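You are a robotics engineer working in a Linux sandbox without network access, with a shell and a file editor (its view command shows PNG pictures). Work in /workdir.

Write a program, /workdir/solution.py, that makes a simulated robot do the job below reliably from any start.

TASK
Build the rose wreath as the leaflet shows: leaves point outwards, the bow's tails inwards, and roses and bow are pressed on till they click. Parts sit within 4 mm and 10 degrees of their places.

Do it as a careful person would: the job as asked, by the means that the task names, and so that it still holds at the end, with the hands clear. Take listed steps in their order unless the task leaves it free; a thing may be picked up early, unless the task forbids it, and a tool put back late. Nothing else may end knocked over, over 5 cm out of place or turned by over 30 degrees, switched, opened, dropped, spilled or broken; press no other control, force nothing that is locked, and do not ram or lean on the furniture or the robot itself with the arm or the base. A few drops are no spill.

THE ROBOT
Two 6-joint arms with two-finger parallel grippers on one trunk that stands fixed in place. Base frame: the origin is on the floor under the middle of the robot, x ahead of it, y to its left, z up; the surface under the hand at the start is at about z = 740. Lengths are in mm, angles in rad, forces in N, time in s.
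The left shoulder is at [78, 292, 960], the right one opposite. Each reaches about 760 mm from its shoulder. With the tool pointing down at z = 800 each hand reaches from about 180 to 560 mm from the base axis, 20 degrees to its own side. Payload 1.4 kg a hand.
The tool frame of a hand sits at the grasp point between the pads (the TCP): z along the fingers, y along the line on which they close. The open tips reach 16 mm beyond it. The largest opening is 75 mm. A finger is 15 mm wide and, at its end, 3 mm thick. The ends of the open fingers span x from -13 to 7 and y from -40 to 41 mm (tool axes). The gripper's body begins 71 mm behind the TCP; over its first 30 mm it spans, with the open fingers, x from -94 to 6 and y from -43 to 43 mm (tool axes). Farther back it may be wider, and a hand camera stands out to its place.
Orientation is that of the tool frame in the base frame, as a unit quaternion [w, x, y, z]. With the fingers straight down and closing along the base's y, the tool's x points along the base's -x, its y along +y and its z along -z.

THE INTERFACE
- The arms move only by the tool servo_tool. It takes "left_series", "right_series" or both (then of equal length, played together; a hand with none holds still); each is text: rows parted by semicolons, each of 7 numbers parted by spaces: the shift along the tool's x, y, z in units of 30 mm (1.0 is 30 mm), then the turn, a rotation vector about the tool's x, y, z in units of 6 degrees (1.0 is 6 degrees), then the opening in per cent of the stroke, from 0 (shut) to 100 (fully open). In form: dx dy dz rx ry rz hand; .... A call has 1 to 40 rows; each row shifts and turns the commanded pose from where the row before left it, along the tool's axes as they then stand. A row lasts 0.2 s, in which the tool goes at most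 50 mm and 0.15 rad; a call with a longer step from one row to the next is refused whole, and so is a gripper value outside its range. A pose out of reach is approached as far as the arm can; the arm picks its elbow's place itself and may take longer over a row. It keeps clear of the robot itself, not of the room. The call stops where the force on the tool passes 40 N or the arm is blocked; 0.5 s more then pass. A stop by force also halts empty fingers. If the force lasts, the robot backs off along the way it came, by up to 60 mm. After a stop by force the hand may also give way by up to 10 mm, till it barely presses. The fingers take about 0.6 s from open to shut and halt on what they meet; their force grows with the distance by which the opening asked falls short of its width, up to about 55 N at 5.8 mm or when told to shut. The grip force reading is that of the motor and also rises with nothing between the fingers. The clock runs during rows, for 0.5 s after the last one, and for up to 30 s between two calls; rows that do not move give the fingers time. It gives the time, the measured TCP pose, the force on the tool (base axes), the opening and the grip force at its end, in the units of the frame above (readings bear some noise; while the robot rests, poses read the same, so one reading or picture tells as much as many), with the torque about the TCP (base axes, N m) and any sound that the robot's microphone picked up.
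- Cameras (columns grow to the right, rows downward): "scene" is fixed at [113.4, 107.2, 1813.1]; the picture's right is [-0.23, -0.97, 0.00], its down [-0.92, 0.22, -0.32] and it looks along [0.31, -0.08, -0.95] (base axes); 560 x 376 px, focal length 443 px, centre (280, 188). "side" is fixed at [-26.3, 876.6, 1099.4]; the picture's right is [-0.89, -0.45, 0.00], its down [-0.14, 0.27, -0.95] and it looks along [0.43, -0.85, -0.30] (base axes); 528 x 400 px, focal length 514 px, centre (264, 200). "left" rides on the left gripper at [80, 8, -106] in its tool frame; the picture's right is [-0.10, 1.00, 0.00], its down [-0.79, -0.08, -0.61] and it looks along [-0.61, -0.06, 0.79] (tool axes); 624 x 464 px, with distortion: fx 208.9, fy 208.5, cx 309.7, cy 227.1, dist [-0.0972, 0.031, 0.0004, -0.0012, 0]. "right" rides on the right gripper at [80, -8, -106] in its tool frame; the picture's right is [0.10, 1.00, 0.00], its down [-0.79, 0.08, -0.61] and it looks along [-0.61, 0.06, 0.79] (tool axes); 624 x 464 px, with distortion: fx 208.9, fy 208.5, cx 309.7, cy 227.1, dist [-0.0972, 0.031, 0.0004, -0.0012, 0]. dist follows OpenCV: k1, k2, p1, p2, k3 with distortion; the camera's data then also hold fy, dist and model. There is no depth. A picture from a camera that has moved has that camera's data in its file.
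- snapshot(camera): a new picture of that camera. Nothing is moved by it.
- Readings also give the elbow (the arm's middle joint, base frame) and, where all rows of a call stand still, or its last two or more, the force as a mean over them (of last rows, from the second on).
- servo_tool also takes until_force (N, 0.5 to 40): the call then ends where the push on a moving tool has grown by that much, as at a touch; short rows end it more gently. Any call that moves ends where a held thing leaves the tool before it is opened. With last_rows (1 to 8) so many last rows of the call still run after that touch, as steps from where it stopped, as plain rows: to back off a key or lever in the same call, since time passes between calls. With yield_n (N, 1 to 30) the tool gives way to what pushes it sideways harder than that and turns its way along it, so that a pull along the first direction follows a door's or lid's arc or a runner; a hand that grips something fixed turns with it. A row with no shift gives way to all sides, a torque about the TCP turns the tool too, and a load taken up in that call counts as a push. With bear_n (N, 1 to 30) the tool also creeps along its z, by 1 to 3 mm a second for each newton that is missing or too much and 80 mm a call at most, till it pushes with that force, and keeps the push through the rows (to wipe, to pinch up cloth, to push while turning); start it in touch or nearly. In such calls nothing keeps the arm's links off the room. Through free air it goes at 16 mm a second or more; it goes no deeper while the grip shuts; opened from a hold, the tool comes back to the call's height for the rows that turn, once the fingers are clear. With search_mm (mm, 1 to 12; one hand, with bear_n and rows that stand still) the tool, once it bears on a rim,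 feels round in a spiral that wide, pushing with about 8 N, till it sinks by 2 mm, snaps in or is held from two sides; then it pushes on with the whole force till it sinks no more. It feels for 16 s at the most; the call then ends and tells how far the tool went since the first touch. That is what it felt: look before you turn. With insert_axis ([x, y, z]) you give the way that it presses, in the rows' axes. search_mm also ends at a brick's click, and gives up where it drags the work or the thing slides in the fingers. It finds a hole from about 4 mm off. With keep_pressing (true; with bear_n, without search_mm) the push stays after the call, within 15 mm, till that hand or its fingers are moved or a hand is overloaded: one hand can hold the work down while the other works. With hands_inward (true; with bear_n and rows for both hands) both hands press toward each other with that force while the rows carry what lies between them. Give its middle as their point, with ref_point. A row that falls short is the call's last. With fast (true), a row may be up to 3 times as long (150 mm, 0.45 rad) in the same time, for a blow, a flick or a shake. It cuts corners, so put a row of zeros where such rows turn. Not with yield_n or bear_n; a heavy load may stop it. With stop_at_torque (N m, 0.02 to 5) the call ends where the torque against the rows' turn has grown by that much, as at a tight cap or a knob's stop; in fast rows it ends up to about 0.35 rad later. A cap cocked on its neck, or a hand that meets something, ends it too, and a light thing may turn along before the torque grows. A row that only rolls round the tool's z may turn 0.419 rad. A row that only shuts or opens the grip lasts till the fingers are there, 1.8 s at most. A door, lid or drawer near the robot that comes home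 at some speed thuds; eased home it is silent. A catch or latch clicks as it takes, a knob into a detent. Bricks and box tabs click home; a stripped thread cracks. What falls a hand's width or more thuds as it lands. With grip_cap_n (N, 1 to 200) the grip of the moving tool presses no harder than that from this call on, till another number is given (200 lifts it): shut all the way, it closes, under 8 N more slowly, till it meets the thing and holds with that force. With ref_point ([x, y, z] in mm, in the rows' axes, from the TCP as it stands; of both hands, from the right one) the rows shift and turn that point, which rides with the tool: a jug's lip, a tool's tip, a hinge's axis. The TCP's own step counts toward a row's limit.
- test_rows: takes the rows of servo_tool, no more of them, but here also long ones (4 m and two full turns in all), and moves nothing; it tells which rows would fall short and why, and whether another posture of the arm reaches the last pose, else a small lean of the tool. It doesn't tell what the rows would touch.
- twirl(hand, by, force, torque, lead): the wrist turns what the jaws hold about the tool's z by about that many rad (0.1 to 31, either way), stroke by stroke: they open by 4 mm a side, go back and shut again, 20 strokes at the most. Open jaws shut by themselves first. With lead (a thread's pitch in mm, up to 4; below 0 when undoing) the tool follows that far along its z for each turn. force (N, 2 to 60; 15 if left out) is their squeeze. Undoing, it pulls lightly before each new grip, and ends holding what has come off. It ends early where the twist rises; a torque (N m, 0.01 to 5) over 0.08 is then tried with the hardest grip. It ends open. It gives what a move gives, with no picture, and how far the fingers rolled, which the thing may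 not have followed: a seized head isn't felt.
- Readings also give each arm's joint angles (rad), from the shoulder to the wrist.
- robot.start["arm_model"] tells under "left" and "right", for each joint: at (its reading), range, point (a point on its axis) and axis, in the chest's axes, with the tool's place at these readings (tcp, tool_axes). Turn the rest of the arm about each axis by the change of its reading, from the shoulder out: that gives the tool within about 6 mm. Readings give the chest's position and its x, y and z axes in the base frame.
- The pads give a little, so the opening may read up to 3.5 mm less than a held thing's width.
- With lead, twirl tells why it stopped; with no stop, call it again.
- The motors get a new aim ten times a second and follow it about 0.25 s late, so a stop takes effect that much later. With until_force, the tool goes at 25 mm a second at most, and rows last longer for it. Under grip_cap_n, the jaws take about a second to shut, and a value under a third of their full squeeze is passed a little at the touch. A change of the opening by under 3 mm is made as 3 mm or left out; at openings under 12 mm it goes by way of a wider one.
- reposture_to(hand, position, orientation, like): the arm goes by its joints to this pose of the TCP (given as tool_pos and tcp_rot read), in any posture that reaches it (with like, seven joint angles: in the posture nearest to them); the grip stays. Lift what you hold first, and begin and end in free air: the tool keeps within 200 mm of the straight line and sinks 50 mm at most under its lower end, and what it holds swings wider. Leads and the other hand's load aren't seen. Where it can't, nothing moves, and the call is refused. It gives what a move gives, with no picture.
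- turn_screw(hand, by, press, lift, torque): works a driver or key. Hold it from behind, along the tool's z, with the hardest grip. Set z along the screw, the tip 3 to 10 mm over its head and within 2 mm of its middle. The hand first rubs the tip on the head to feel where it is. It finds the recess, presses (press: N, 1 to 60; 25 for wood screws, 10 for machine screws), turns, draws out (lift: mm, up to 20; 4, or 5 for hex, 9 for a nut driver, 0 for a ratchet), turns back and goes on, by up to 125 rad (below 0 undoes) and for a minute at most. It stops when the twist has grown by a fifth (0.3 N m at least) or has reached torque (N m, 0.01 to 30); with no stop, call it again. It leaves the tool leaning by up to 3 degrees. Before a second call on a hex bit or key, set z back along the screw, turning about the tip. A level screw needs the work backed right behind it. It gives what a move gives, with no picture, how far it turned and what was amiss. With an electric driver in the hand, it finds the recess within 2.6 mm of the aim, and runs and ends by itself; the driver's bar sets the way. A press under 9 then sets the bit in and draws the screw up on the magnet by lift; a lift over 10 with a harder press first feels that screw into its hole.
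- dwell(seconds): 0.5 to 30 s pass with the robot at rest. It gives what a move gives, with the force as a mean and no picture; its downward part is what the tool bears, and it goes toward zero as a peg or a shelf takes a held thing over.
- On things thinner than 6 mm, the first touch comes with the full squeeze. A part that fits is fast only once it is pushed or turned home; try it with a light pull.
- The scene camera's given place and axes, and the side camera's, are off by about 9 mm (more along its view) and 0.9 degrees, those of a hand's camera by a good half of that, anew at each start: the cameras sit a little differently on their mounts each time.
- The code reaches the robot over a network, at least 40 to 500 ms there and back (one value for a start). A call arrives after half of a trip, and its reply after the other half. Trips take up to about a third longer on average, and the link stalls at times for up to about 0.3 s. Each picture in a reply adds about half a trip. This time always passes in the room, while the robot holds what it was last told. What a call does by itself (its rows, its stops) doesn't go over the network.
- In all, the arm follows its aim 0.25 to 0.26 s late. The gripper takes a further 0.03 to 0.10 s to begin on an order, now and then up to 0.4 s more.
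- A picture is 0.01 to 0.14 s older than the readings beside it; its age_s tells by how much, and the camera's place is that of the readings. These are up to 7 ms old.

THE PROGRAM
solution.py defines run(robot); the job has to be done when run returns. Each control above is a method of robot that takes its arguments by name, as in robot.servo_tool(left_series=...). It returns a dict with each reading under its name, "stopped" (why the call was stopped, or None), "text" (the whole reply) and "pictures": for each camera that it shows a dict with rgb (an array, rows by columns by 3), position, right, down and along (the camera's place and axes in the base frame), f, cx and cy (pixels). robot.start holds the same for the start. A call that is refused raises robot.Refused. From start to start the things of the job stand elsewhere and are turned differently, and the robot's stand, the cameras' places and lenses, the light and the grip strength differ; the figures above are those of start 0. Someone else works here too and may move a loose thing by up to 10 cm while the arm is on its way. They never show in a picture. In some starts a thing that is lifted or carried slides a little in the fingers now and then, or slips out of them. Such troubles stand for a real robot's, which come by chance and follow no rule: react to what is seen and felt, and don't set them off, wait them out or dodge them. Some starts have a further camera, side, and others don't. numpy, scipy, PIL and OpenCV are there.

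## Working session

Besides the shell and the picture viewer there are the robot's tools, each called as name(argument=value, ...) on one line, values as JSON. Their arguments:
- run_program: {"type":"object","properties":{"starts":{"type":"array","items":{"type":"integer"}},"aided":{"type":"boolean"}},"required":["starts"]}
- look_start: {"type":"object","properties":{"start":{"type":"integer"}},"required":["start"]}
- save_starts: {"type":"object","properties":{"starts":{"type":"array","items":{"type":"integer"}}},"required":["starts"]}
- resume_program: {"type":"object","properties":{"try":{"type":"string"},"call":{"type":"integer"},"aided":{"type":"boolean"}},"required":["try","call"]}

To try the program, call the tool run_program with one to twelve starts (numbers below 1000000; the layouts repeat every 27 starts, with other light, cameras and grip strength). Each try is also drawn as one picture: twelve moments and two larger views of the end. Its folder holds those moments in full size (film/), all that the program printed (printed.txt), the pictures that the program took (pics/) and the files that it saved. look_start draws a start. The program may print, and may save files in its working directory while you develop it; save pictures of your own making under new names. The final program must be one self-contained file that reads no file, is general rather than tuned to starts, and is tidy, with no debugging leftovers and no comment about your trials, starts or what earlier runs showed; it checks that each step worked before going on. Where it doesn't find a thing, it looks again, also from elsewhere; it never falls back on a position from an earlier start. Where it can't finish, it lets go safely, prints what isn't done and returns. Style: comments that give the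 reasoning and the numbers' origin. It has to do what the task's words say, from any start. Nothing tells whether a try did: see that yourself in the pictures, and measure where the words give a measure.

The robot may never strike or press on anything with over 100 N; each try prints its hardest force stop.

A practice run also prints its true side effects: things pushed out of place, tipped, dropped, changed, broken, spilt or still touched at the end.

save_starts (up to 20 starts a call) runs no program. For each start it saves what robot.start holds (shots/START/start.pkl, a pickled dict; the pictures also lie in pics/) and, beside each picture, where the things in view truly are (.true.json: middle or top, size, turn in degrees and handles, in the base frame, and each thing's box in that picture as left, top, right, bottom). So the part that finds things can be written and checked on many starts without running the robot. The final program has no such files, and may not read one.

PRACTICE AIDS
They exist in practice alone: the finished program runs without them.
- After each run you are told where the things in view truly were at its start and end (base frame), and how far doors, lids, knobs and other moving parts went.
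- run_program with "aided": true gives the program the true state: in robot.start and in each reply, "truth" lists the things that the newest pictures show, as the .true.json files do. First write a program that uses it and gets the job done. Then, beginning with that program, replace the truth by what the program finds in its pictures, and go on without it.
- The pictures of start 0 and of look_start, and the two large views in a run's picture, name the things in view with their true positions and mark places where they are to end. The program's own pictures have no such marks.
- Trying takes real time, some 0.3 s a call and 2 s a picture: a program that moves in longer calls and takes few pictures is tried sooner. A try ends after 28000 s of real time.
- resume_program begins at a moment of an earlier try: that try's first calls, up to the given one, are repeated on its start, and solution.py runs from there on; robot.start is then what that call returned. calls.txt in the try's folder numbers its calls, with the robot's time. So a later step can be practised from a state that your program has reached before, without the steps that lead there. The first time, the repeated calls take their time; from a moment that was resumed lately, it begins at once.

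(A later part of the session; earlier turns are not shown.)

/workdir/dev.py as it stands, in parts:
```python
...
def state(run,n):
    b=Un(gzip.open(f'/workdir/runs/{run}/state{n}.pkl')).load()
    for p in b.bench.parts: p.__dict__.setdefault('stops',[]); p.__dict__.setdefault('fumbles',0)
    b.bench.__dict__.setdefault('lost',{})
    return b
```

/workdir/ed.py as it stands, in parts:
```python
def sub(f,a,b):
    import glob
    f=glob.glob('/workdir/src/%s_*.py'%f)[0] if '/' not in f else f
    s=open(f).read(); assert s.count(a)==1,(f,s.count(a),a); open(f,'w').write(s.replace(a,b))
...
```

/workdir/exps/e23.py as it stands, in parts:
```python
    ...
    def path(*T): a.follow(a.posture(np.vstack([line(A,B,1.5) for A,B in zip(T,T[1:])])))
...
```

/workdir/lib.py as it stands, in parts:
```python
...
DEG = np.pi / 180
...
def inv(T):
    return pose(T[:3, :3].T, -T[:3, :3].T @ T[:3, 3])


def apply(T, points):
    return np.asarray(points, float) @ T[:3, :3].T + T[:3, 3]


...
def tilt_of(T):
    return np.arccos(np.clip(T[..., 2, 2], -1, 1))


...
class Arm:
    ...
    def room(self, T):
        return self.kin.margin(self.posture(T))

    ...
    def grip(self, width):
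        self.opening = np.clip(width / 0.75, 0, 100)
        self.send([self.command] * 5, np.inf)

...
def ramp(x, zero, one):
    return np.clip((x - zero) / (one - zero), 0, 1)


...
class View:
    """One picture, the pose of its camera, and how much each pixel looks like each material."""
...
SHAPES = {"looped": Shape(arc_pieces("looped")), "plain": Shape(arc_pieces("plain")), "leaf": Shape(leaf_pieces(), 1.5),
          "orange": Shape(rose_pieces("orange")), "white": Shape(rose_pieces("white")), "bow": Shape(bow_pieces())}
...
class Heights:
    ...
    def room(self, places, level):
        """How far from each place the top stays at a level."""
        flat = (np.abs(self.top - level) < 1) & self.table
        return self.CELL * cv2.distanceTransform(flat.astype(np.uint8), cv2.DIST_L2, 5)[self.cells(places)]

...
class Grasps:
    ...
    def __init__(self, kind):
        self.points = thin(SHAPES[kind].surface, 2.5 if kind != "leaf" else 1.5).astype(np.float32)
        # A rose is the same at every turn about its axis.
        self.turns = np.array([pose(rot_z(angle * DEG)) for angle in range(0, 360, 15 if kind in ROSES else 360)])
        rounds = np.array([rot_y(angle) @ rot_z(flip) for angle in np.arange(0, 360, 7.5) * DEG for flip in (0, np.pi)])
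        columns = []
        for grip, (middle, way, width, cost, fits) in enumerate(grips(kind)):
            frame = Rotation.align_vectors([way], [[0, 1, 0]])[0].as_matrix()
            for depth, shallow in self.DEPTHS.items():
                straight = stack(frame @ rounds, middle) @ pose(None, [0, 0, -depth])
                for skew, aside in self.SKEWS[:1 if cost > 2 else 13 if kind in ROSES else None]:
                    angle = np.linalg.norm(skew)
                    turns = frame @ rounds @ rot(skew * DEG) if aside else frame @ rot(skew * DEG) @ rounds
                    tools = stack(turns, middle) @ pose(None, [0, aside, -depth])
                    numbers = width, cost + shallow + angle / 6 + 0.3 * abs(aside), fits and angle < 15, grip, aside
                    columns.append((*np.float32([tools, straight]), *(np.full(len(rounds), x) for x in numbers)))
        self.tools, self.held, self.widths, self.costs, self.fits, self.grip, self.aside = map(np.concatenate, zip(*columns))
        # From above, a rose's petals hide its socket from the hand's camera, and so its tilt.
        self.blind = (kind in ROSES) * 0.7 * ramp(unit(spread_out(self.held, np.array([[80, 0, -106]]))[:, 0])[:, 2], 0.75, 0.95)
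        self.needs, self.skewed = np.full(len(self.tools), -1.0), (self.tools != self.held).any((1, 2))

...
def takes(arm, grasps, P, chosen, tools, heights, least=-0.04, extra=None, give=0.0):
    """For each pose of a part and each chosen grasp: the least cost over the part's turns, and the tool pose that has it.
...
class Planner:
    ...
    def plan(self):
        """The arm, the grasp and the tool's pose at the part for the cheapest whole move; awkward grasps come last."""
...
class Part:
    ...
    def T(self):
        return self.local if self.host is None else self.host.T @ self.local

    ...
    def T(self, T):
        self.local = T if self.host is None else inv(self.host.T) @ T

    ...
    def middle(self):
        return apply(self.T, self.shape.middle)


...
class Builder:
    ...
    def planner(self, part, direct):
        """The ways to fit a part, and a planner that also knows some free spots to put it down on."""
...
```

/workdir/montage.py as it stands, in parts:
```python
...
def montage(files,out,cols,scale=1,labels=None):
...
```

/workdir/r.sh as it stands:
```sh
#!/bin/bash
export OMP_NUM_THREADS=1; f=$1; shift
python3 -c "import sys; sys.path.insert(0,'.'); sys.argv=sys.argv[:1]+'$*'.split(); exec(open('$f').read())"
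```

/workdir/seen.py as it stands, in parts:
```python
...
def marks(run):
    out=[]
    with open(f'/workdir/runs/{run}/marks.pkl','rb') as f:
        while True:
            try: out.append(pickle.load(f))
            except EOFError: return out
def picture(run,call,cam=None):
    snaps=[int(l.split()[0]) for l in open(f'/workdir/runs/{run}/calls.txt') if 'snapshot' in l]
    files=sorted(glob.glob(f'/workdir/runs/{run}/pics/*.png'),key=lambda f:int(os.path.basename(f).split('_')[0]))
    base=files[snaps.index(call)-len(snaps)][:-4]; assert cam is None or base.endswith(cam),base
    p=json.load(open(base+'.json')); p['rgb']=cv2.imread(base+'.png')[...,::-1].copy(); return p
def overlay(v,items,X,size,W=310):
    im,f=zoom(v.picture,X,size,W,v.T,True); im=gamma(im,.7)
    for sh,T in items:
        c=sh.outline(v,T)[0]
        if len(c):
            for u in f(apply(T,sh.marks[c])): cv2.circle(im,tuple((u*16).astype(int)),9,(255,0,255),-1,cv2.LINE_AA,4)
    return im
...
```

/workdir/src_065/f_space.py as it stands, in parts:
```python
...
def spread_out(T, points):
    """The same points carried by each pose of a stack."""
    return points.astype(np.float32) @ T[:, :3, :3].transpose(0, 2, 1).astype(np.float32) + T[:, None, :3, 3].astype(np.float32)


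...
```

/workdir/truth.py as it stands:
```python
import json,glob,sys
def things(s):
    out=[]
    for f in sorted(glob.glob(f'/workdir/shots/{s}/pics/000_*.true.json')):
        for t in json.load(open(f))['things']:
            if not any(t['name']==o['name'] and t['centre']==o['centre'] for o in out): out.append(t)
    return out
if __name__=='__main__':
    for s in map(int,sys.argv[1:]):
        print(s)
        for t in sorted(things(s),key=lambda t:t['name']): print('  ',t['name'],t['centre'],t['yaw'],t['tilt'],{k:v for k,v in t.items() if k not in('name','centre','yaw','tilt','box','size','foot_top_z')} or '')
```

```bash
cd /workdir && export OMP_NUM_THREADS=1 && python3 build.py exps/dev.py exps/edge.py && cat check.py && cat t_.py | head -40 && ./r.sh tmp/picks.py | grep leaf | cut -c1-200; ls runs/066_start204 runs/066_start1068
```

```text
# check.py RUN... : found parts vs truth, and the planner's first cost for each loose part
from seen import *
import truth,time,re
def last_state(run):
    return state(run,max(int(re.findall(r'\d+',os.path.basename(f))[0]) for f in glob.glob(f'/workdir/runs/{run}/state*.pkl')))
def first_state(run):
    return state(run,min(int(re.findall(r'\d+',os.path.basename(f))[0]) for f in glob.glob(f'/workdir/runs/{run}/state*.pkl')))
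def cal_views(run,b,count=19):
    snaps=[int(l.split()[0]) for l in open(f'/workdir/runs/{run}/calls.txt') if 'snapshot' in l]
    files=sorted(glob.glob(f'/workdir/runs/{run}/pics/*.png'),key=lambda f:int(os.path.basename(f).split('_')[0]))[-len(snaps):]
    bench=b.bench; views=[View(picture(run,snaps[0]),bench.scene_pose,*bench.tints['scene'])]
    for c,f in list(zip(snaps,files))[1:count]:
        p=picture(run,c); arm=bench.arms['right' in f]; v=View(p,None,*bench.tints[arm.side]); v.arm,v.width=arm,75
        v.q=arm.kin.inverse(camera_pose(p)@inv(arm.mount))
        v.slack=next((s[2] for s in bench.calibration.sights if np.abs(s[1]-v.q).max()<1e-3),np.zeros(6))
        bench.calibration.place(v); views.append(v)
    return views
def remapped(run):
    b=first_state(run)
    if run<'050':
        b.bench.ground=map_table(cal_views(run,b,19 if run>'049' else 17),b.bench.calibration.boards)
        for arm in b.bench.arms:
            under=b.bench.ground.within(arm.parking[:3,3],200); b.bench.ground.top[under]=np.minimum(b.bench.ground.top,np.maximum(Heights().top,arm.parking[2,3]-60))[under]
    b.wreath=Wreath(b.bench); b.wreath.choose_site(); return b
if __name__=='__main__':
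  for run in sys.argv[1:]:
    b=remapped(run); s=int(run.split('start')[1])%27; tr=[t for t in truth.things(s) if re.search('arc|leaf s|rose|bow',t['name'])]
    out=[]
    for t in tr:
        p=min(b.bench.parts,key=lambda p:np.linalg.norm(p.middle[:2]-t['centre'][:2]))
        if np.linalg.norm(p.middle[:2]-t['centre'][:2])>25: out.append('MISSED %s %s T%d'%(t['name'],t['centre'],t['tilt']))
        elif abs(tilt_of(p.T)/DEG-t['tilt'])>12: out.append('TILT %s %s %d/%d'%(p.kind,t['centre'],tilt_of(p.T)/DEG,t['tilt']))
    for p in b.bench.parts:
        cost,arm,g,T=b.planner(p,True)[1].plan()
        if cost>5.5: out.append('%s(%d,%d)T%d=%.1f'%(p.kind,*p.middle[:2],tilt_of(p.T)/DEG,cost)+('' if arm is None else ' g%d/%.1f r%.2f'%(grasps_of(p.kind).grip[g],grasps_of(p.kind).costs[g],arm.room(T))))
    print(run,b.wreath.site[:2,3].round(),'; '.join(out),flush=True)
from why import *
import time
def show(run,n,xy):
    b=state(run,n) if n else last_state(run); p=min([p for p in b.bench.parts if not p.seat],key=lambda p:np.linalg.norm(p.middle[:2]-xy))
    for a in b.bench.arms: a.load=None
    b.obstacle=None
    ways,pl=b.planner(p,True); t=time.time(); arm,g,T=pl.plan(); cost=pl.cost; G=pl.grasps; more=''
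    if arm:
        c,_,U,seat=pl.deliver(arm,np.array([g]),G.held[[g]],np.zeros(1)); P=U@inv(G.held[g].astype(float)); more='%s g%d/%.1f lean %.0f -> %s %s yaw %.0f tilt %.0f'%(arm.side,G.grip[g],G.costs[g],180-tilt_of(T)/DEG,seat,P[:3,3].round(),heading_of(P)/DEG,tilt_of(P)/DEG)
    print(run,n,p.kind,p.middle.round(),'T%.0f yaw %.0f'%(tilt_of(p.T)/DEG,heading_of(p.T)/DEG),'seats',sorted({w[0].quarter for w in ways}),'spots',len(pl.spots),'%.1f (%.1fs)'%(cost,time.time()-t),more or why(b,p))
    return b,p,pl
if __name__=='__main__':
    for a in (('051_start7',1021,[556,-234]),('051_start7',1049,[556,-234]),('051_start7',1164,[378,-49]),('051_start7',1280,[688,-129]),('051_start5',0,[577,-96]),('051_start4',0,[735,-133])): show(*a)
('leaf', 0, 0.0) 92 bad 1 slip 0 move p50/p90 [0.9 1.5] [('05982', '614', '36.0', '13')]
('leaf', 0, 0.1) 163 bad 0 slip 0 move p50/p90 [0.6 1.3] []
('leaf', 0, 0.2) 416 bad 3 slip 1 move p50/p90 [0.8 1.5] [('05743', '818', '1.5', '44'), ('05850', '537', '4.0', '20'), ('063132', '852', '50.5', '27')]
('leaf', 0, 0.6) 62 bad 5 slip 1 move p50/p90 [0.8 1.8] [('05742', '619', '0.0', '41'), ('05744', '416', '36.2', '27'), ('062120', '80', '27.6', '12'), ('062125', '559', '50.6', '41')]
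('leaf', 0, 1.4) 6 bad 0 slip 0 move p50/p90 [1.2 2. ] []
('leaf', 0, 1.8) 6 bad 2 slip 0 move p50/p90 [1.4 2.3] [('05728', '630', '0.0', '3'), ('05985', '704', '0.9', '47')]
('leaf', 0, 2.2) 10 bad 1 slip 0 move p50/p90 [2.8 4. ] [('05834', '635', '54.5', '42')]
('leaf', 0, 2.3) 10 bad 0 slip 0 move p50/p90 [2.9 4.6] []
('leaf', 0, 2.6) 17 bad 6 slip 0 move p50/p90 [2.3 3.8] [('0564', '624', '2.4', '11'), ('05731', '675', '0.0', '12'), ('06086', '755', '2.7', '12'), ('06096', '445', '35.9', '41')]
('leaf', 0, 4.2) 3 bad 1 slip 0 move p50/p90 [3.3 3.9] [('06086', '492', '0.0', '20')]
('leaf', 0, 4.3) 1 bad 1 slip 0 move p50/p90  [('063141', '675', '2.4', '41')]
('leaf', 0, 4.6) 3 bad 2 slip 0 move p50/p90 [3.1 3.1] [('063142', '641', '2.0', '27'), ('063143', '611', '5.9', '20')]
('leaf', 1, 1.6) 5 bad 1 slip 0 move p50/p90 [1.9 3.8] [('05982', '648', '0.0', '34')]
('leaf', 1, 2.1) 19 bad 1 slip 0 move p50/p90 [1.2 2.3] [('06096', '514', '0.0', '41')]
('leaf', 3, 2.0) 14 bad 0 slip 0 move p50/p90 [2.9 4.2] []
('leaf', 3, 5.8) 3 bad 1 slip 0 move p50/p90 [1.  2.5] [('05985', '892', '0.5', '58')]
('leaf', 4, 2.0) 47 bad 1 slip 0 move p50/p90 [2.4 4. ] [('064159', '400', None, '40')]
('leaf', 4, 2.2) 6 bad 0 slip 0 move p50/p90 [2.5 3.9] []
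runs/066_start1068:
calls.txt
film
film.png
log.txt
marks.pkl
pics
printed.txt
solution.py
state47.pkl
state53.pkl

runs/066_start204:
calls.txt
film
film.png
log.txt
marks.pkl
pics
printed.txt
solution.py
state112.pkl
state135.pkl
state46.pkl
state52.pkl
state88.pkl
```

```bash
cd /workdir && export OMP_NUM_THREADS=1 && cat > tmp/o.py <<'E'
from check import *
b=state('066_start1068',53); p=min((p for p in b.bench.parts if p.kind=='leaf'),key=lambda p:p.middle[0])
pl=b.planner(p,False)[1]; G=pl.grasps
print(p.T.round(2))
for arm in b.bench.arms:
    chosen=np.flatnonzero(G.costs<2.4)
    (c,),(T,)=takes(arm,G,p.T[None],chosen,G.tools[chosen],pl.heights)
    o=np.argsort(c+G.costs[chosen])[:25]
    for i in o:
        if np.isfinite(c[i]):
            g=chosen[i]; z30=apply(inv(G.held[g].astype(float)),[30,0,17])[2]
            print(arm.side,'grip',G.grip[g],'gc %.2f'%G.costs[g],'c %.2f'%c[i],'lean %.0f'%(180-tilt_of(T[i])/DEG),T[i][:3,2].round(2),T[i][:3,0].round(2),'room %.2f'%arm.room(T[i]),'z30 %.1f'%z30)
E
./r.sh tmp/o.py; python3 seen.py 066_start1068 70 57-66 3
```

```text
[[  -0.83    0.04   -0.55  232.62]
 [  -0.03   -1.     -0.03 -138.95]
 [  -0.55   -0.01    0.83  750.08]
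 [   0.      0.      0.      1.  ]]
left grip 0 gc 2.25 c 1.48 lean 34 [-0.54 -0.14 -0.83] [-0.8  -0.21  0.56] room 0.19 z30 16.7
right grip 0 gc 0.60 c 0.34 lean 34 [-0.56 -0.02 -0.83] [-0.83 -0.04  0.56] room 0.56 z30 18.7
right grip 0 gc 0.25 c 1.14 lean 34 [-0.56 -0.02 -0.83] [-0.83 -0.04  0.56] room 0.56 z30 16.7
right grip 0 gc 1.80 c 0.34 lean 34 [-0.56 -0.02 -0.83] [-0.83 -0.04  0.56] room 0.55 z30 18.7
right grip 0 gc 1.45 c 1.14 lean 34 [-0.56 -0.02 -0.83] [-0.83 -0.04  0.56] room 0.56 z30 16.7
right grip 0 gc 1.45 c 1.14 lean 34 [-0.56 -0.02 -0.83] [-0.83 -0.04  0.56] room 0.57 z30 16.7
right grip 0 gc 1.80 c 1.14 lean 34 [-0.56 -0.02 -0.83] [-0.83 -0.04  0.56] room 0.56 z30 18.7
right grip 1 gc 2.10 c 0.91 lean 19 [-0.33 -0.01 -0.94] [-0.94 -0.04  0.33] room 0.74 z30 26.5
right grip 0 gc 2.25 c 1.14 lean 34 [-0.54 -0.14 -0.83] [-0.8  -0.21  0.56] room 0.49 z30 16.7
```

View /workdir/tmp/seen.png

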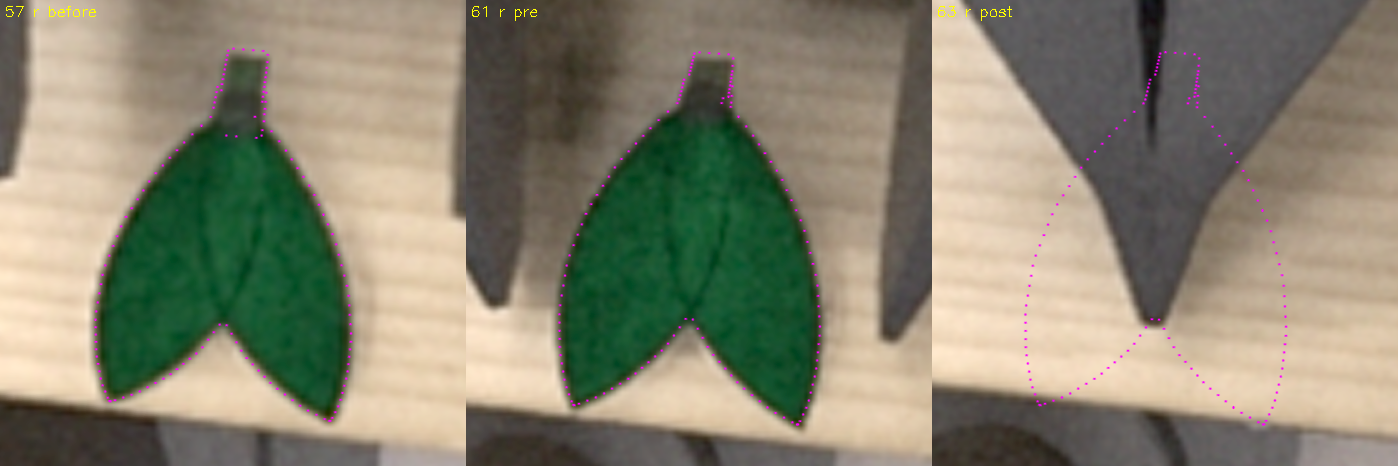

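```bash
cd /workdir && export OMP_NUM_THREADS=1 && cat ed.py | head -30 && grep -n "def ramp" -A4 src/a_base.py && grep -n "def room" -A10 src/f_space.py && cat > tmp/e.py <<'E'
from ed import *
sub('g','''        # From above, a rose's petals''','''        if kind == "leaf":  # fingers that end short of the blades' widest place, 30 mm out, squeeze it away
            self.costs += 2 * (self.grip == 0) * ramp(spread_out(inv(self.held), np.array([[30, 0, 17.3]]))[:, 0, 2], 16.7, 18.7)
        # From above, a rose's petals''')
E
./r.sh tmp/e.py; grep -n "^def inv" -A6 src/a_base.py; python3 build.py exps/dev.py exps/edge.py && ./r.sh tmp/o.py
```

```text
def sub(f,a,b):
    import glob
    f=glob.glob('/workdir/src/%s_*.py'%f)[0] if '/' not in f else f
    s=open(f).read(); assert s.count(a)==1,(f,s.count(a),a); open(f,'w').write(s.replace(a,b))
def swap(f,start,end,new):
    import glob
    f=glob.glob('/workdir/src/%s_*.py'%f)[0]
    s=open(f).read(); assert s.count(start)==1,(f,start); a=s.index(start); b=s.index(end,a+1) if end else len(s); open(f,'w').write(s[:a]+new+s[b:])
66:def inv(T):
67-    return pose(T[:3, :3].T, -T[:3, :3].T @ T[:3, 3])
68-
69-
70-def apply(T, points):
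71-    return np.asarray(points, float) @ T[:3, :3].T + T[:3, 3]
72-
[[  -0.83    0.04   -0.55  232.62]
 [  -0.03   -1.     -0.03 -138.95]
 [  -0.55   -0.01    0.83  750.08]
 [   0.      0.      0.      1.  ]]
left grip 0 gc 2.25 c 1.48 lean 34 [-0.54 -0.14 -0.83] [-0.8  -0.21  0.56] room 0.19 z30 16.7
right grip 0 gc 0.60 c 0.34 lean 34 [-0.56 -0.02 -0.83] [-0.83 -0.04  0.56] room 0.56 z30 18.7
right grip 0 gc 0.25 c 1.14 lean 34 [-0.56 -0.02 -0.83] [-0.83 -0.04  0.56] room 0.56 z30 16.7
right grip 0 gc 1.80 c 0.34 lean 34 [-0.56 -0.02 -0.83] [-0.83 -0.04  0.56] room 0.55 z30 18.7
right grip 0 gc 1.45 c 1.14 lean 34 [-0.56 -0.02 -0.83] [-0.83 -0.04  0.56] room 0.56 z30 16.7
right grip 0 gc 1.45 c 1.14 lean 34 [-0.56 -0.02 -0.83] [-0.83 -0.04  0.56] room 0.57 z30 16.7
right grip 0 gc 1.80 c 1.14 lean 34 [-0.56 -0.02 -0.83] [-0.83 -0.04  0.56] room 0.56 z30 18.7
right grip 1 gc 2.10 c 0.91 lean 19 [-0.33 -0.01 -0.94] [-0.94 -0.04  0.33] room 0.74 z30 26.5
right grip 0 gc 2.25 c 1.14 lean 34 [-0.54 -0.14 -0.83] [-0.8  -0.21  0.56] room 0.49 z30 16.7Traceback (most recent call last):
  File "<string>", line 1, in <module>
    import sys; sys.path.insert(0,'.'); sys.argv=sys.argv[:1]+''.split(); exec(open('tmp/e.py').read())
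                                                                          ~~~~^^^^^^^^^^^^^^^^^^^^^^^^^
  File "<string>", line 3, in <module>
  File "/workdir/ed.py", line 4, in sub
    s=open(f).read(); assert s.count(a)==1,(f,s.count(a),a); open(f,'w').write(s.replace(a,b))
                             ^^^^^^^^^^^^^
AssertionError: ('/workdir/src/a_base.py', 0, '"""How far the joints are from their stops, and the elbow from 0.3 rad short of stretched out; at -0.1 either is used up."""')
```

```bash
cd /workdir && diff -r src src_065 && echo identical; grep -n -A4 "def ramp\|def spread_out" src/*.py; grep -n "def room" -A10 src/f_space.py
```

```text
identical
src/c_vision.py:7:def ramp(x, zero, one):
src/c_vision.py-8-    return np.clip((x - zero) / (one - zero), 0, 1)
src/c_vision.py-9-
src/c_vision.py-10-
src/c_vision.py-11-def camera_pose(picture):
--
src/f_space.py:10:def spread_out(T, points):
src/f_space.py-11-    """The same points carried by each pose of a stack."""
src/f_space.py-12-    return points.astype(np.float32) @ T[:, :3, :3].transpose(0, 2, 1).astype(np.float32) + T[:, None, :3, 3].astype(np.float32)
src/f_space.py-13-
src/f_space.py-14-
94:    def room(self, places, level):
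95-        """How far from each place the top stays at a level."""
96-        flat = (np.abs(self.top - level) < 1) & self.table
97-        return self.CELL * cv2.distanceTransform(flat.astype(np.uint8), cv2.DIST_L2, 5)[self.cells(places)]
98-
99-    def clears(self, T, points, beside, above, widths=None):
100-        """For each pose, whether these points keep their distances; widths opens points on the fingers."""
101-        world = spread_out(T, points)
102-        if widths is not None:
103-            aside = T[:, None, :3, 1] * np.reshape(widths, (-1, 1, 1)) / 2
104-            world += np.sign(points[:, 1:2]).astype(np.float32) * aside.astype(np.float32)
```

```bash
cd /workdir && export OMP_NUM_THREADS=1 && cat > tmp/e.py <<'E'
from ed import *
sub('g','''        # From above, a rose's petals''','''        if kind == "leaf":  # the blades are widest 30 mm out; fingers that end short of that squeeze the leaf away
            widest = (([30, 0, 17.3] - self.held[:, :3, 3]) * self.held[:, :3, 2]).sum(1)
            self.costs += 2 * (self.grip == 0) * ramp(widest, 16.7, 18.7)
        # From above, a rose's petals''')
E
./r.sh tmp/e.py; python3 build.py exps/dev.py exps/edge.py && cat > tmp/o.py <<'E'
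from check import *
b=state('066_start1068',53); p=min((p for p in b.bench.parts if p.kind=='leaf'),key=lambda p:p.middle[0])
pl=b.planner(p,False)[1]; G=pl.grasps
arm,g,T=pl.plan(); print(arm.side,G.grip[g],G.costs[g],pl.cost,180-tilt_of(T)/DEG)
E
./r.sh tmp/o.py
```

```text
right 0 0.25 5.878776545507116 34.113003607635875
```

run_program(starts=[1014,1041,1068,1095,1122,204], aided=true)

```text
start 1014: the program ran to its end; ended at 335 s after 129 calls; force stops 0; side effects: none; picture: runs/067_start1014/film.png
truly, at the start (base frame, mm): looped wreath arc middle [500.0, 90.0, 751.0], turned 66.0 degrees; plain wreath arc middle [313.0, 167.0, 751.0], turned -75.0 degrees; plain wreath arc middle [384.0, 347.0, 765.0], turned -95.0 degrees; plain wreath arc middle [317.0, 354.0, 765.0], turned -95.0 degrees; leaf sprig middle [576.0, -295.0, 742.0], turned -89.0 degrees; leaf sprig middle [427.0, -160.0, 759.0], turned 0.0 degrees; leaf sprig middle [396.0, 53.0, 742.0], turned 7.0 degrees; leaf sprig middle [209.0, -138.0, 742.0], turned -178.0 degrees; leaf sprig middle [563.0, -35.0, 742.0], turned 49.0 degrees; wreath rose middle [414.0, -78.0, 770.0], turned -69.0 degrees; wreath rose middle [360.0, -343.0, 756.0], turned -178.0 degrees; wreath rose middle [383.0, -217.0, 770.0], turned 82.0 degrees; wreath rose middle [257.0, -310.0, 756.0], turned 13.0 degrees; wreath rose middle [282.0, 44.0, 756.0], turned 90.0 degrees; wreath rose middle [298.0, -225.0, 770.0], turned 171.0 degrees; satin bow middle [468.0, 213.0, 762.0], turned 82.0 degrees
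truly, at the end (base frame, mm): looped wreath arc middle [500.0, 90.0, 751.0], turned 66.0 degrees; plain wreath arc middle [313.0, 167.0, 751.0], turned -75.0 degrees; plain wreath arc middle [384.0, 347.0, 765.0], turned -95.0 degrees; plain wreath arc middle [317.0, 354.0, 765.0], turned -95.0 degrees; leaf sprig middle [576.0, -295.0, 742.0], turned -89.0 degrees; leaf sprig middle [427.0, -160.0, 759.0], turned 0.0 degrees; leaf sprig middle [396.0, 53.0, 742.0], turned 7.0 degrees; leaf sprig middle [114.0, -144.0, 61.0], turned -132.0 degrees; leaf sprig middle [563.0, -35.0, 742.0], turned 49.0 degrees; wreath rose middle [414.0, -78.0, 770.0], turned -69.0 degrees; wreath rose middle [360.0, -343.0, 756.0], turned -178.0 degrees; wreath rose middle [383.0, -217.0, 770.0], turned 82.0 degrees; wreath rose middle [257.0, -310.0, 756.0], turned 13.0 degrees; wreath rose middle [282.0, 44.0, 756.0], turned 90.0 degrees; wreath rose middle [298.0, -225.0, 770.0], turned 171.0 degrees; satin bow middle [468.0, 213.0, 762.0], turned 82.0 degrees
ok the leaf was not gripped well; the leaf is not where it was;

start 1041: the program ran to its end; ended at 445 s after 183 calls; force stops 0; side effects: none; picture: runs/067_start1041/film.png
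truly, at the start (base frame, mm): looped wreath arc middle [500.0, 90.0, 751.0], turned 66.0 degrees; plain wreath arc middle [313.0, 167.0, 751.0], turned -75.0 degrees; plain wreath arc middle [384.0, 347.0, 765.0], turned -95.0 degrees; plain wreath arc middle [317.0, 354.0, 765.0], turned -95.0 degrees; leaf sprig middle [576.0, -296.0, 742.0], turned -89.0 degrees; leaf sprig middle [427.0, -160.0, 759.0], turned 0.0 degrees; leaf sprig middle [396.0, 53.0, 742.0], turned 7.0 degrees; leaf sprig middle [209.0, -139.0, 742.0], turned -178.0 degrees; leaf sprig middle [562.0, -35.0, 742.0], turned 49.0 degrees; wreath rose middle [414.0, -78.0, 770.0], turned -69.0 degrees; wreath rose middle [360.0, -343.0, 756.0], turned -178.0 degrees; wreath rose middle [383.0, -217.0, 770.0], turned 82.0 degrees; wreath rose middle [257.0, -310.0, 756.0], turned 13.0 degrees; wreath rose middle [282.0, 44.0, 756.0], turned 90.0 degrees; wreath rose middle [298.0, -225.0, 770.0], turned 171.0 degrees; satin bow middle [468.0, 212.0, 762.0], turned 82.0 degrees
truly, at the end (base frame, mm): looped wreath arc middle [500.0, 90.0, 751.0], turned 66.0 degrees; plain wreath arc middle [313.0, 167.0, 751.0], turned -75.0 degrees; plain wreath arc middle [384.0, 347.0, 765.0], turned -95.0 degrees; plain wreath arc middle [317.0, 354.0, 765.0], turned -95.0 degrees; leaf sprig middle [576.0, -296.0, 742.0], turned -89.0 degrees; leaf sprig middle [427.0, -160.0, 759.0], turned 0.0 degrees; leaf sprig middle [396.0, 53.0, 742.0], turned 7.0 degrees; leaf sprig middle [191.0, -119.0, 750.0], turned 179.0 degrees; leaf sprig middle [562.0, -35.0, 742.0], turned 49.0 degrees; wreath rose middle [414.0, -78.0, 770.0], turned -69.0 degrees; wreath rose middle [360.0, -343.0, 756.0],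 turned -178.0 degrees; wreath rose middle [383.0, -217.0, 770.0], turned 82.0 degrees; wreath rose middle [257.0, -310.0, 756.0], turned 13.0 degrees; wreath rose middle [282.0, 44.0, 756.0], turned 90.0 degrees; wreath rose middle [298.0, -225.0, 770.0], turned 171.0 degrees; satin bow middle [468.0, 212.0, 762.0], turned 82.0 degrees
the leaf was not gripped well; ok ok ok

start 1068: the program ran to its end; ended at 371 s after 183 calls; force stops 0; side effects: none; picture: runs/067_start1068/film.png
truly, at the start (base frame, mm): looped wreath arc middle [500.0, 90.0, 751.0], turned 66.0 degrees; plain wreath arc middle [313.0, 167.0, 751.0], turned -75.0 degrees; plain wreath arc middle [384.0, 347.0, 765.0], turned -95.0 degrees; plain wreath arc middle [317.0, 354.0, 765.0], turned -95.0 degrees; leaf sprig middle [576.0, -296.0, 742.0], turned -89.0 degrees; leaf sprig middle [427.0, -160.0, 759.0], turned 0.0 degrees; leaf sprig middle [396.0, 53.0, 742.0], turned 7.0 degrees; leaf sprig middle [209.0, -139.0, 742.0], turned -178.0 degrees; leaf sprig middle [562.0, -35.0, 742.0], turned 49.0 degrees; wreath rose middle [414.0, -78.0, 770.0], turned -69.0 degrees; wreath rose middle [360.0, -343.0, 756.0], turned -178.0 degrees; wreath rose middle [383.0, -217.0, 770.0], turned 82.0 degrees; wreath rose middle [257.0, -310.0, 756.0], turned 13.0 degrees; wreath rose middle [282.0, 44.0, 756.0], turned 90.0 degrees; wreath rose middle [298.0, -225.0, 770.0], turned 171.0 degrees; satin bow middle [468.0, 212.0, 762.0], turned 82.0 degrees
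truly, at the end (base frame, mm): looped wreath arc middle [500.0, 90.0, 751.0], turned 66.0 degrees; plain wreath arc middle [313.0, 167.0, 751.0], turned -75.0 degrees; plain wreath arc middle [384.0, 347.0, 765.0], turned -95.0 degrees; plain wreath arc middle [317.0, 354.0, 765.0], turned -95.0 degrees; leaf sprig middle [576.0, -296.0, 742.0], turned -89.0 degrees; leaf sprig middle [427.0, -160.0, 758.0], turned 0.0 degrees; leaf sprig middle [396.0, 53.0, 742.0], turned 7.0 degrees; leaf sprig middle [208.0, -136.0, 742.0], turned -175.0 degrees; leaf sprig middle [562.0, -35.0, 742.0], turned 49.0 degrees; wreath rose middle [414.0, -78.0, 770.0], turned -69.0 degrees; wreath rose middle [360.0, -343.0, 756.0], turned -178.0 degrees; wreath rose middle [383.0, -217.0, 770.0], turned 82.0 degrees; wreath rose middle [257.0, -310.0, 756.0], turned 13.0 degrees; wreath rose middle [282.0, 44.0, 756.0], turned 90.0 degrees; wreath rose middle [298.0, -225.0, 770.0], turned 171.0 degrees; satin bow middle [468.0, 212.0, 762.0], turned 82.0 degrees
ok ok ok ok

start 1095: the program ran to its end; ended at 288 s after 96 calls; force stops 0; side effects: wreath sprig3 on the floor; picture: runs/067_start1095/film.png
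truly, at the start (base frame, mm): looped wreath arc middle [500.0, 90.0, 751.0], turned 66.0 degrees; plain wreath arc middle [313.0, 167.0, 751.0], turned -75.0 degrees; plain wreath arc middle [384.0, 347.0, 765.0], turned -95.0 degrees; plain wreath arc middle [317.0, 354.0, 765.0], turned -95.0 degrees; leaf sprig middle [576.0, -296.0, 742.0], turned -89.0 degrees; leaf sprig middle [427.0, -160.0, 759.0], turned 0.0 degrees; leaf sprig middle [396.0, 53.0, 742.0], turned 7.0 degrees; leaf sprig middle [209.0, -139.0, 742.0], turned -178.0 degrees; leaf sprig middle [562.0, -35.0, 742.0], turned 49.0 degrees; wreath rose middle [414.0, -78.0, 770.0], turned -69.0 degrees; wreath rose middle [360.0, -343.0, 756.0], turned -178.0 degrees; wreath rose middle [383.0, -217.0, 770.0], turned 82.0 degrees; wreath rose middle [257.0, -310.0, 756.0], turned 13.0 degrees; wreath rose middle [282.0, 44.0, 756.0], turned 90.0 degrees; wreath rose middle [298.0, -225.0, 770.0], turned 171.0 degrees; satin bow middle [468.0, 212.0, 762.0], turned 82.0 degrees
truly, at the end (base frame, mm): looped wreath arc middle [500.0, 90.0, 751.0], turned 66.0 degrees; plain wreath arc middle [313.0, 167.0, 751.0], turned -75.0 degrees; plain wreath arc middle [384.0, 347.0, 765.0], turned -95.0 degrees; plain wreath arc middle [317.0, 354.0, 765.0], turned -95.0 degrees; leaf sprig middle [576.0, -296.0, 742.0], turned -89.0 degrees; leaf sprig middle [426.0, -159.0, 759.0], turned 0.0 degrees; leaf sprig middle [396.0, 53.0, 742.0], turned 7.0 degrees; leaf sprig middle [253.0, -171.0, 15.0], turned -45.0 degrees; leaf sprig middle [562.0, -35.0, 742.0], turned 49.0 degrees; wreath rose middle [414.0, -77.0, 770.0], turned -70.0 degrees; wreath rose middle [360.0, -343.0, 756.0], turned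 -178.0 degrees; wreath rose middle [382.0, -216.0, 770.0], turned 81.0 degrees; wreath rose middle [257.0, -310.0, 756.0], turned 13.0 degrees; wreath rose middle [282.0, 44.0, 756.0], turned 90.0 degrees; wreath rose middle [296.0, -230.0, 770.0], turned 175.0 degrees; satin bow middle [468.0, 212.0, 762.0], turned 82.0 degrees
the leaf was not gripped well; the right arm fell short; the leaf is not where it was;

start 1122: the program ran to its end; ended at 257 s after 94 calls; force stops 0; side effects: wreath sprig3 on the floor; picture: runs/067_start1122/film.png
truly, at the start (base frame, mm): looped wreath arc middle [500.0, 90.0, 751.0], turned 66.0 degrees; plain wreath arc middle [313.0, 167.0, 751.0], turned -75.0 degrees; plain wreath arc middle [384.0, 347.0, 765.0], turned -95.0 degrees; plain wreath arc middle [317.0, 354.0, 765.0], turned -95.0 degrees; leaf sprig middle [576.0, -296.0, 742.0], turned -89.0 degrees; leaf sprig middle [427.0, -160.0, 759.0], turned 0.0 degrees; leaf sprig middle [396.0, 53.0, 742.0], turned 7.0 degrees; leaf sprig middle [209.0, -139.0, 742.0], turned -178.0 degrees; leaf sprig middle [562.0, -35.0, 742.0], turned 49.0 degrees; wreath rose middle [414.0, -78.0, 770.0], turned -69.0 degrees; wreath rose middle [360.0, -343.0, 756.0], turned -178.0 degrees; wreath rose middle [383.0, -217.0, 770.0], turned 82.0 degrees; wreath rose middle [257.0, -310.0, 756.0], turned 13.0 degrees; wreath rose middle [282.0, 44.0, 756.0], turned 90.0 degrees; wreath rose middle [298.0, -225.0, 770.0], turned 171.0 degrees; satin bow middle [468.0, 212.0, 762.0], turned 82.0 degrees
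truly, at the end (base frame, mm): looped wreath arc middle [500.0, 90.0, 751.0], turned 66.0 degrees; plain wreath arc middle [313.0, 167.0, 751.0], turned -75.0 degrees; plain wreath arc middle [384.0, 347.0, 765.0], turned -95.0 degrees; plain wreath arc middle [317.0, 354.0, 765.0], turned -95.0 degrees; leaf sprig middle [576.0, -296.0, 742.0], turned -89.0 degrees; leaf sprig middle [427.0, -160.0, 759.0], turned 0.0 degrees; leaf sprig middle [396.0, 53.0, 742.0], turned 7.0 degrees; leaf sprig middle [167.0, -121.0, 48.0], turned -156.0 degrees; leaf sprig middle [562.0, -35.0, 742.0], turned 49.0 degrees; wreath rose middle [414.0, -78.0, 770.0], turned -69.0 degrees; wreath rose middle [360.0, -343.0, 756.0], turned -178.0 degrees; wreath rose middle [383.0, -217.0, 770.0], turned 82.0 degrees; wreath rose middle [257.0, -310.0, 756.0], turned 13.0 degrees; wreath rose middle [282.0, 44.0, 756.0], turned 90.0 degrees; wreath rose middle [298.0, -225.0, 770.0], turned 171.0 degrees; satin bow middle [468.0, 212.0, 762.0], turned 82.0 degrees
the leaf was not gripped well; the leaf is not where it was;

start 204: the program ran to its end; ended at 354 s after 156 calls; force stops 0; side effects: none; picture: runs/067_start204/film.png
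truly, at the start (base frame, mm): looped wreath arc middle [500.0, 90.0, 751.0], turned 66.0 degrees; plain wreath arc middle [313.0, 167.0, 751.0], turned -75.0 degrees; plain wreath arc middle [384.0, 347.0, 765.0], turned -95.0 degrees; plain wreath arc middle [317.0, 354.0, 765.0], turned -95.0 degrees; leaf sprig middle [576.0, -296.0, 742.0], turned -89.0 degrees; leaf sprig middle [427.0, -160.0, 759.0], turned 0.0 degrees; leaf sprig middle [396.0, 53.0, 742.0], turned 7.0 degrees; leaf sprig middle [209.0, -139.0, 742.0], turned -178.0 degrees; leaf sprig middle [562.0, -35.0, 742.0], turned 49.0 degrees; wreath rose middle [414.0, -78.0, 770.0], turned -69.0 degrees; wreath rose middle [360.0, -343.0, 756.0], turned -178.0 degrees; wreath rose middle [383.0, -217.0, 770.0], turned 82.0 degrees; wreath rose middle [257.0, -310.0, 756.0], turned 13.0 degrees; wreath rose middle [282.0, 44.0, 756.0], turned 90.0 degrees; wreath rose middle [298.0, -225.0, 770.0], turned 171.0 degrees; satin bow middle [468.0, 212.0, 762.0], turned 82.0 degrees
truly, at the end (base frame, mm): looped wreath arc middle [500.0, 90.0, 751.0], turned 66.0 degrees; plain wreath arc middle [313.0, 167.0, 751.0], turned -75.0 degrees; plain wreath arc middle [384.0, 347.0, 765.0], turned -95.0 degrees; plain wreath arc middle [317.0, 354.0, 765.0], turned -95.0 degrees; leaf sprig middle [576.0, -296.0, 742.0], turned -89.0 degrees; leaf sprig middle [427.0, -160.0, 759.0], turned 0.0 degrees; leaf sprig middle [396.0, 53.0, 742.0], turned 7.0 degrees; leaf sprig middle [197.0, -138.0, 738.0], turned -173.0 degrees; leaf sprig middle [562.0, -35.0, 742.0], turned 49.0 degrees; wreath rose middle [414.0, -78.0, 770.0], turned -69.0 degrees; wreath rose middle [360.0, -343.0, 756.0],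 turned -178.0 degrees; wreath rose middle [383.0, -217.0, 770.0], turned 82.0 degrees; wreath rose middle [257.0, -310.0, 756.0], turned 13.0 degrees; wreath rose middle [282.0, 44.0, 756.0], turned 90.0 degrees; wreath rose middle [298.0, -225.0, 770.0], turned 171.0 degrees; satin bow middle [468.0, 212.0, 762.0], turned 82.0 degrees
ok ok ok the leaf was not gripped well;
```

```bash
cd /workdir && export OMP_NUM_THREADS=1; for d in runs/067*; do echo $d; grep -E "PLAN|at grip|width|SETBACK|miss|held " $d/log.txt | cut -c1-150 | sed -E 's/  +/ /g'; done; cat > tmp/o.py <<'E'
from seen import *
ims=[]
for run in sorted(os.path.basename(d) for d in glob.glob('/workdir/runs/067*')):
    for l in marks(run):
        if l['tag']=='pre':
            v=View(picture(run,l['call'],l['cam']),l['T']); k,T=l['items'][0]
            im=overlay(v,[(SHAPES[k],T)],apply(T,SHAPES[k].middle),80,330); cv2.putText(im,'%s %d'%(run[9:],l['call']),(4,16),0,.5,(0,255,255),1); ims.append(im)
montage(ims[:20],'/workdir/tmp/seen.png',4)
E
./r.sh tmp/o.py
```

```text
runs/067_start1014
 77 PLAN 5.9 right grip 0 cost 0.2 lean 34 [ 212.2 -137.8 741. ] tilt 34 [([209.0, -138.0, 742.0], -178.0, 34)]
 83 miss [ 0.6 -0.9 -0.8] [-0.6 0. 0.8]
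 84 at grip: part in tool [-25.9 1. -3.6] force [ 1. -1. 5.2] tool [ 209. -138.9 761.1]
 86 width 36.0 37.2
 88 held 0 [-0.1 0.1 0.1 0.1 0.8 0.2] [156.] [181.]
 98 PLAN 5.9 right grip 0 cost 0.2 lean 34 [ 212.7 -137.7 741. ] tilt 33 [([209.0, -139.0, 742.0], -178.0, 34)]
 113 miss [ 2.2 -0.6 -1.3] [-2.2 0. 1.3]
 114 at grip: part in tool [-27.4 0.7 -3.5] force [-3.1 -3.5 8.4] tool [ 208.4 -139.2 762.3]
 116 width 3.6 37.2
 118 SETBACK the leaf was not gripped well
 129 SETBACK the leaf is not where it was
runs/067_start1041
 71 PLAN 5.9 right grip 0 cost 0.2 lean 34 [ 211.3 -139. 741.4] tilt 33 [([209.0, -139.0, 742.0], -178.0, 34)]
 79 miss [-0.4 -0.1 -1.4] [0.4 0. 1.4]
 80 at grip: part in tool [-24.6 0.1 -3. ] force [-0.7 -1.5 7.3] tool [ 209.6 -138.4 761.5]
 82 width 35.9 37.2
 84 held 29 [-5.4 1.3 0.6 1.5 7.9 -3.2] [8.] [173.]
 87 SETBACK the leaf was not gripped well
 93 PLAN 9.0 left grip 3 cost 2.2 lean 36 [ 195.9 -128.8 749.4] tilt 61 [([194.0, -129.0, 750.0], 171.0, 62)]
 100 miss [-0.6 0.4 0.6] [ 0.6 -0. -0.6]
 101 at grip: part in tool [-31.8 8.1 11.3] force [-0.2 0.8 1. ] tool [ 195.5 -132. 774.7]
 103 width 2.9 3.0
 105 held 29 [ 0. -0. -0. -0. -0. -0.] [0.] [74.]
 124 PLAN 8.8 left grip 3 cost 2.0 lean 35 [ 195.7 -126.2 749.9] tilt 61 [([194.0, -125.0, 750.0], 174.0, 62)]
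 134 miss [0.6 0.9 0.5] [-0.6 -0. -0.5]
 135 at grip: part in tool [-32.6 8. 8.9] force [-2.6 3.7 1.2] tool [ 193.7 -129.9 773.5]
 137 width 2.9 3.0
 139 held 29 [ 0. -0. -0. -0. 0. -0.] [0.] [59.]
 160 PLAN 8.8 left grip 3 cost 2.0 lean 29 [ 196.2 -124.2 750.5] tilt 64 [([194.0, -123.0, 751.0], 178.0, 66)]
 172 miss [-0.5 -0.3 0.9] [ 0.5 0. -0.9]
 173 at grip: part in tool [-31.3 10.1 13.9] force [ 2.6 -3.8 -2.1] tool [ 197.3 -130.2 775. ]
 175 width 2.7 3.0
 177 held 29 [-0. 0. 0. 0. 0. -0.] [0.] [73.]
runs/067_start1068
 55 PLAN 5.9 right grip 0 cost 0.2 lean 34 [ 212.9 -139.7 741.5] tilt 34 [([209.0, -139.0, 742.0], -178.0, 34)]
 70 miss [ 0.9 -1.7 -1.4] [-0.8 0. 1.3]
 71 at grip: part in tool [-25.8 1.7 -3.1] force [ 0.9 -3.2 3.7] tool [ 209.4 -141.4 762.7]
 73 width 35.6 37.2
 75 held 0 [-1. 0.7 0.3 -0.3 0.5 2.7] [160.] [185.]
 96 PLAN 5.8 right grip 0 cost 0.2 lean 32 [ 210.2 -139.4 741.1] tilt 36 [([207.0, -138.0, 742.0], -175.0, 34)]
 103 miss [-0.6 0.2 0.6] [ 0.6 -0. -0.6]
 104 at grip: part in tool [-24.3 -0.4 -5.2] force [-2. -2.5 1.9] tool [ 207.2 -138.6 759.6]
 106 width 36.1 37.2
 108 held 0 [-0.4 0.1 0.3 -0.8 2.6 0.4] [155.] [181.]
 121 PLAN 5.9 right grip 0 cost 0.2 lean 34 [ 211. -138.8 741.1] tilt 34 [([207.0, -137.0, 742.0], -175.0, 34)]
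 137 miss [ 2.8 -0.7 -0.7] [-2.8 0. 0.7]
 138 at grip: part in tool [-27.7 0.8 -4.2] force [-2.9 -3.8 7. ] tool [ 206.9 -138.9 762.5]
 140 width 36.1 37.2
 142 held 0 [-1.8 0.1 0. -0.4 1.8 0.7] [152.] [178.]
 163 PLAN 7.3 right grip 1 cost 2.1 lean 20 [ 211.5 -137.1 741. ] tilt 33 [([207.0, -136.0, 742.0], -175.0, 34)]
 171 miss [-0.2 -0.8 0.5] [ 0.2 0. -0.5]
 172 at grip: part in tool [ 0.4 0.7 12.4] force [ 0.1 -1. -1.6] tool [ 235.6 -135.6 761.3]
 174 width 5.9 6.9
 176 held 0 [-0.8 -0.2 1.6 0.1 2.4 0.4] [203.] [209.]
runs/067_start1095
 67 PLAN 5.9 right grip 0 cost 0.2 lean 35 [ 213.1 -139. 742. ] tilt 33 [([209.0, -139.0, 742.0], -178.0, 34)]
 75 miss [ 0.2 -0.3 -1.4] [-0.2 0. 1.4]
 76 at grip: part in tool [-25.4 0.4 -3.2] force [ 0.5 -2. 7.4] tool [ 210.9 -137.8 762.4]
 78 width 0.0 37.2
 80 SETBACK the leaf was not gripped well
 86 SETBACK the right arm fell short
 96 SETBACK the leaf is not where it was
runs/067_start1122
 63 PLAN 5.9 right grip 0 cost 0.2 lean 34 [ 213. -137. 741.5] tilt 33 [([209.0, -139.0, 742.0], -178.0, 34)]
 78 miss [ 0.5 -1.8 -2. ] [-0.5 0. 2. ]
 79 at grip: part in tool [-25.6 1.8 -2.7] force [-0.4 -3.5 10.6] tool [ 209.7 -138.7 762.6]
 81 width 0.0 37.2
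 83 SETBACK the leaf was not gripped well
 94 SETBACK the leaf is not where it was
runs/067_start204
 53 PLAN 7.3 right grip 1 cost 2.1 lean 20 [ 212.1 -139. 741.3] tilt 33 [([209.0, -139.0, 742.0], -178.0, 34)]
 59 miss [-0.2 -0. 0.3] [ 0.2 0. -0.3]
 60 at grip: part in tool [ 0.3 -0. 12.7] force [-2.7 -2.2 2.5] tool [ 235.7 -137.7 762.3]
 62 width 5.8 6.9
 64 held 0 [-0.7 -1.3 2.2 -1.1 3.1 3.3] [197.] [207.]
 75 PLAN 5.8 right grip 0 cost 0.2 lean 32 [ 211.2 -139.6 741.7] tilt 36 [([208.0, -139.0, 742.0], -174.0, 34)]
 82 miss [-0. -0.6 0.8] [ 0. 0. -0.8]
 83 at grip: part in tool [-25. 0.7 -5.3] force [-2.9 -2.2 2. ] tool [ 207.6 -140.2 760.6]
 85 width 36.2 37.2
 87 held 0 [-0.5 0.2 0.3 -0.7 3. 0.7] [156.] [183.]
 99 PLAN 5.9 right grip 0 cost 0.2 lean 33 [ 211. -139.6 741.4] tilt 34 [([208.0, -139.0, 742.0], -174.0, 34)]
 116 miss [ 2.9 -0.7 -0.1] [-2.9 0. 0.1]
 117 at grip: part in tool [-27.7 1. -4.7] force [-1.1 -2.9 3. ] tool [ 206.7 -140.2 762.4]
 119 width 36.0 37.2
 121 held 0 [-1.1 0.3 0.2 -0.1 2. 1.1] [157.] [181.]
 135 PLAN 8.1 right grip 0 cost 2.4 lean 35 [ 213.2 -138.1 740.9] tilt 33 [([209.0, -138.0, 742.0], -174.0, 34)]
 151 miss [ 2.2 -0.8 -2.3] [-2.2 0. 2.3]
 152 at grip: part in tool [-27.2 0.7 -0.4] force [-1.4 -5. 11.4] tool [ 211.1 -138.5 765.2]
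 154 width 27.3 37.2
 156 SETBACK the leaf was not gripped well
```

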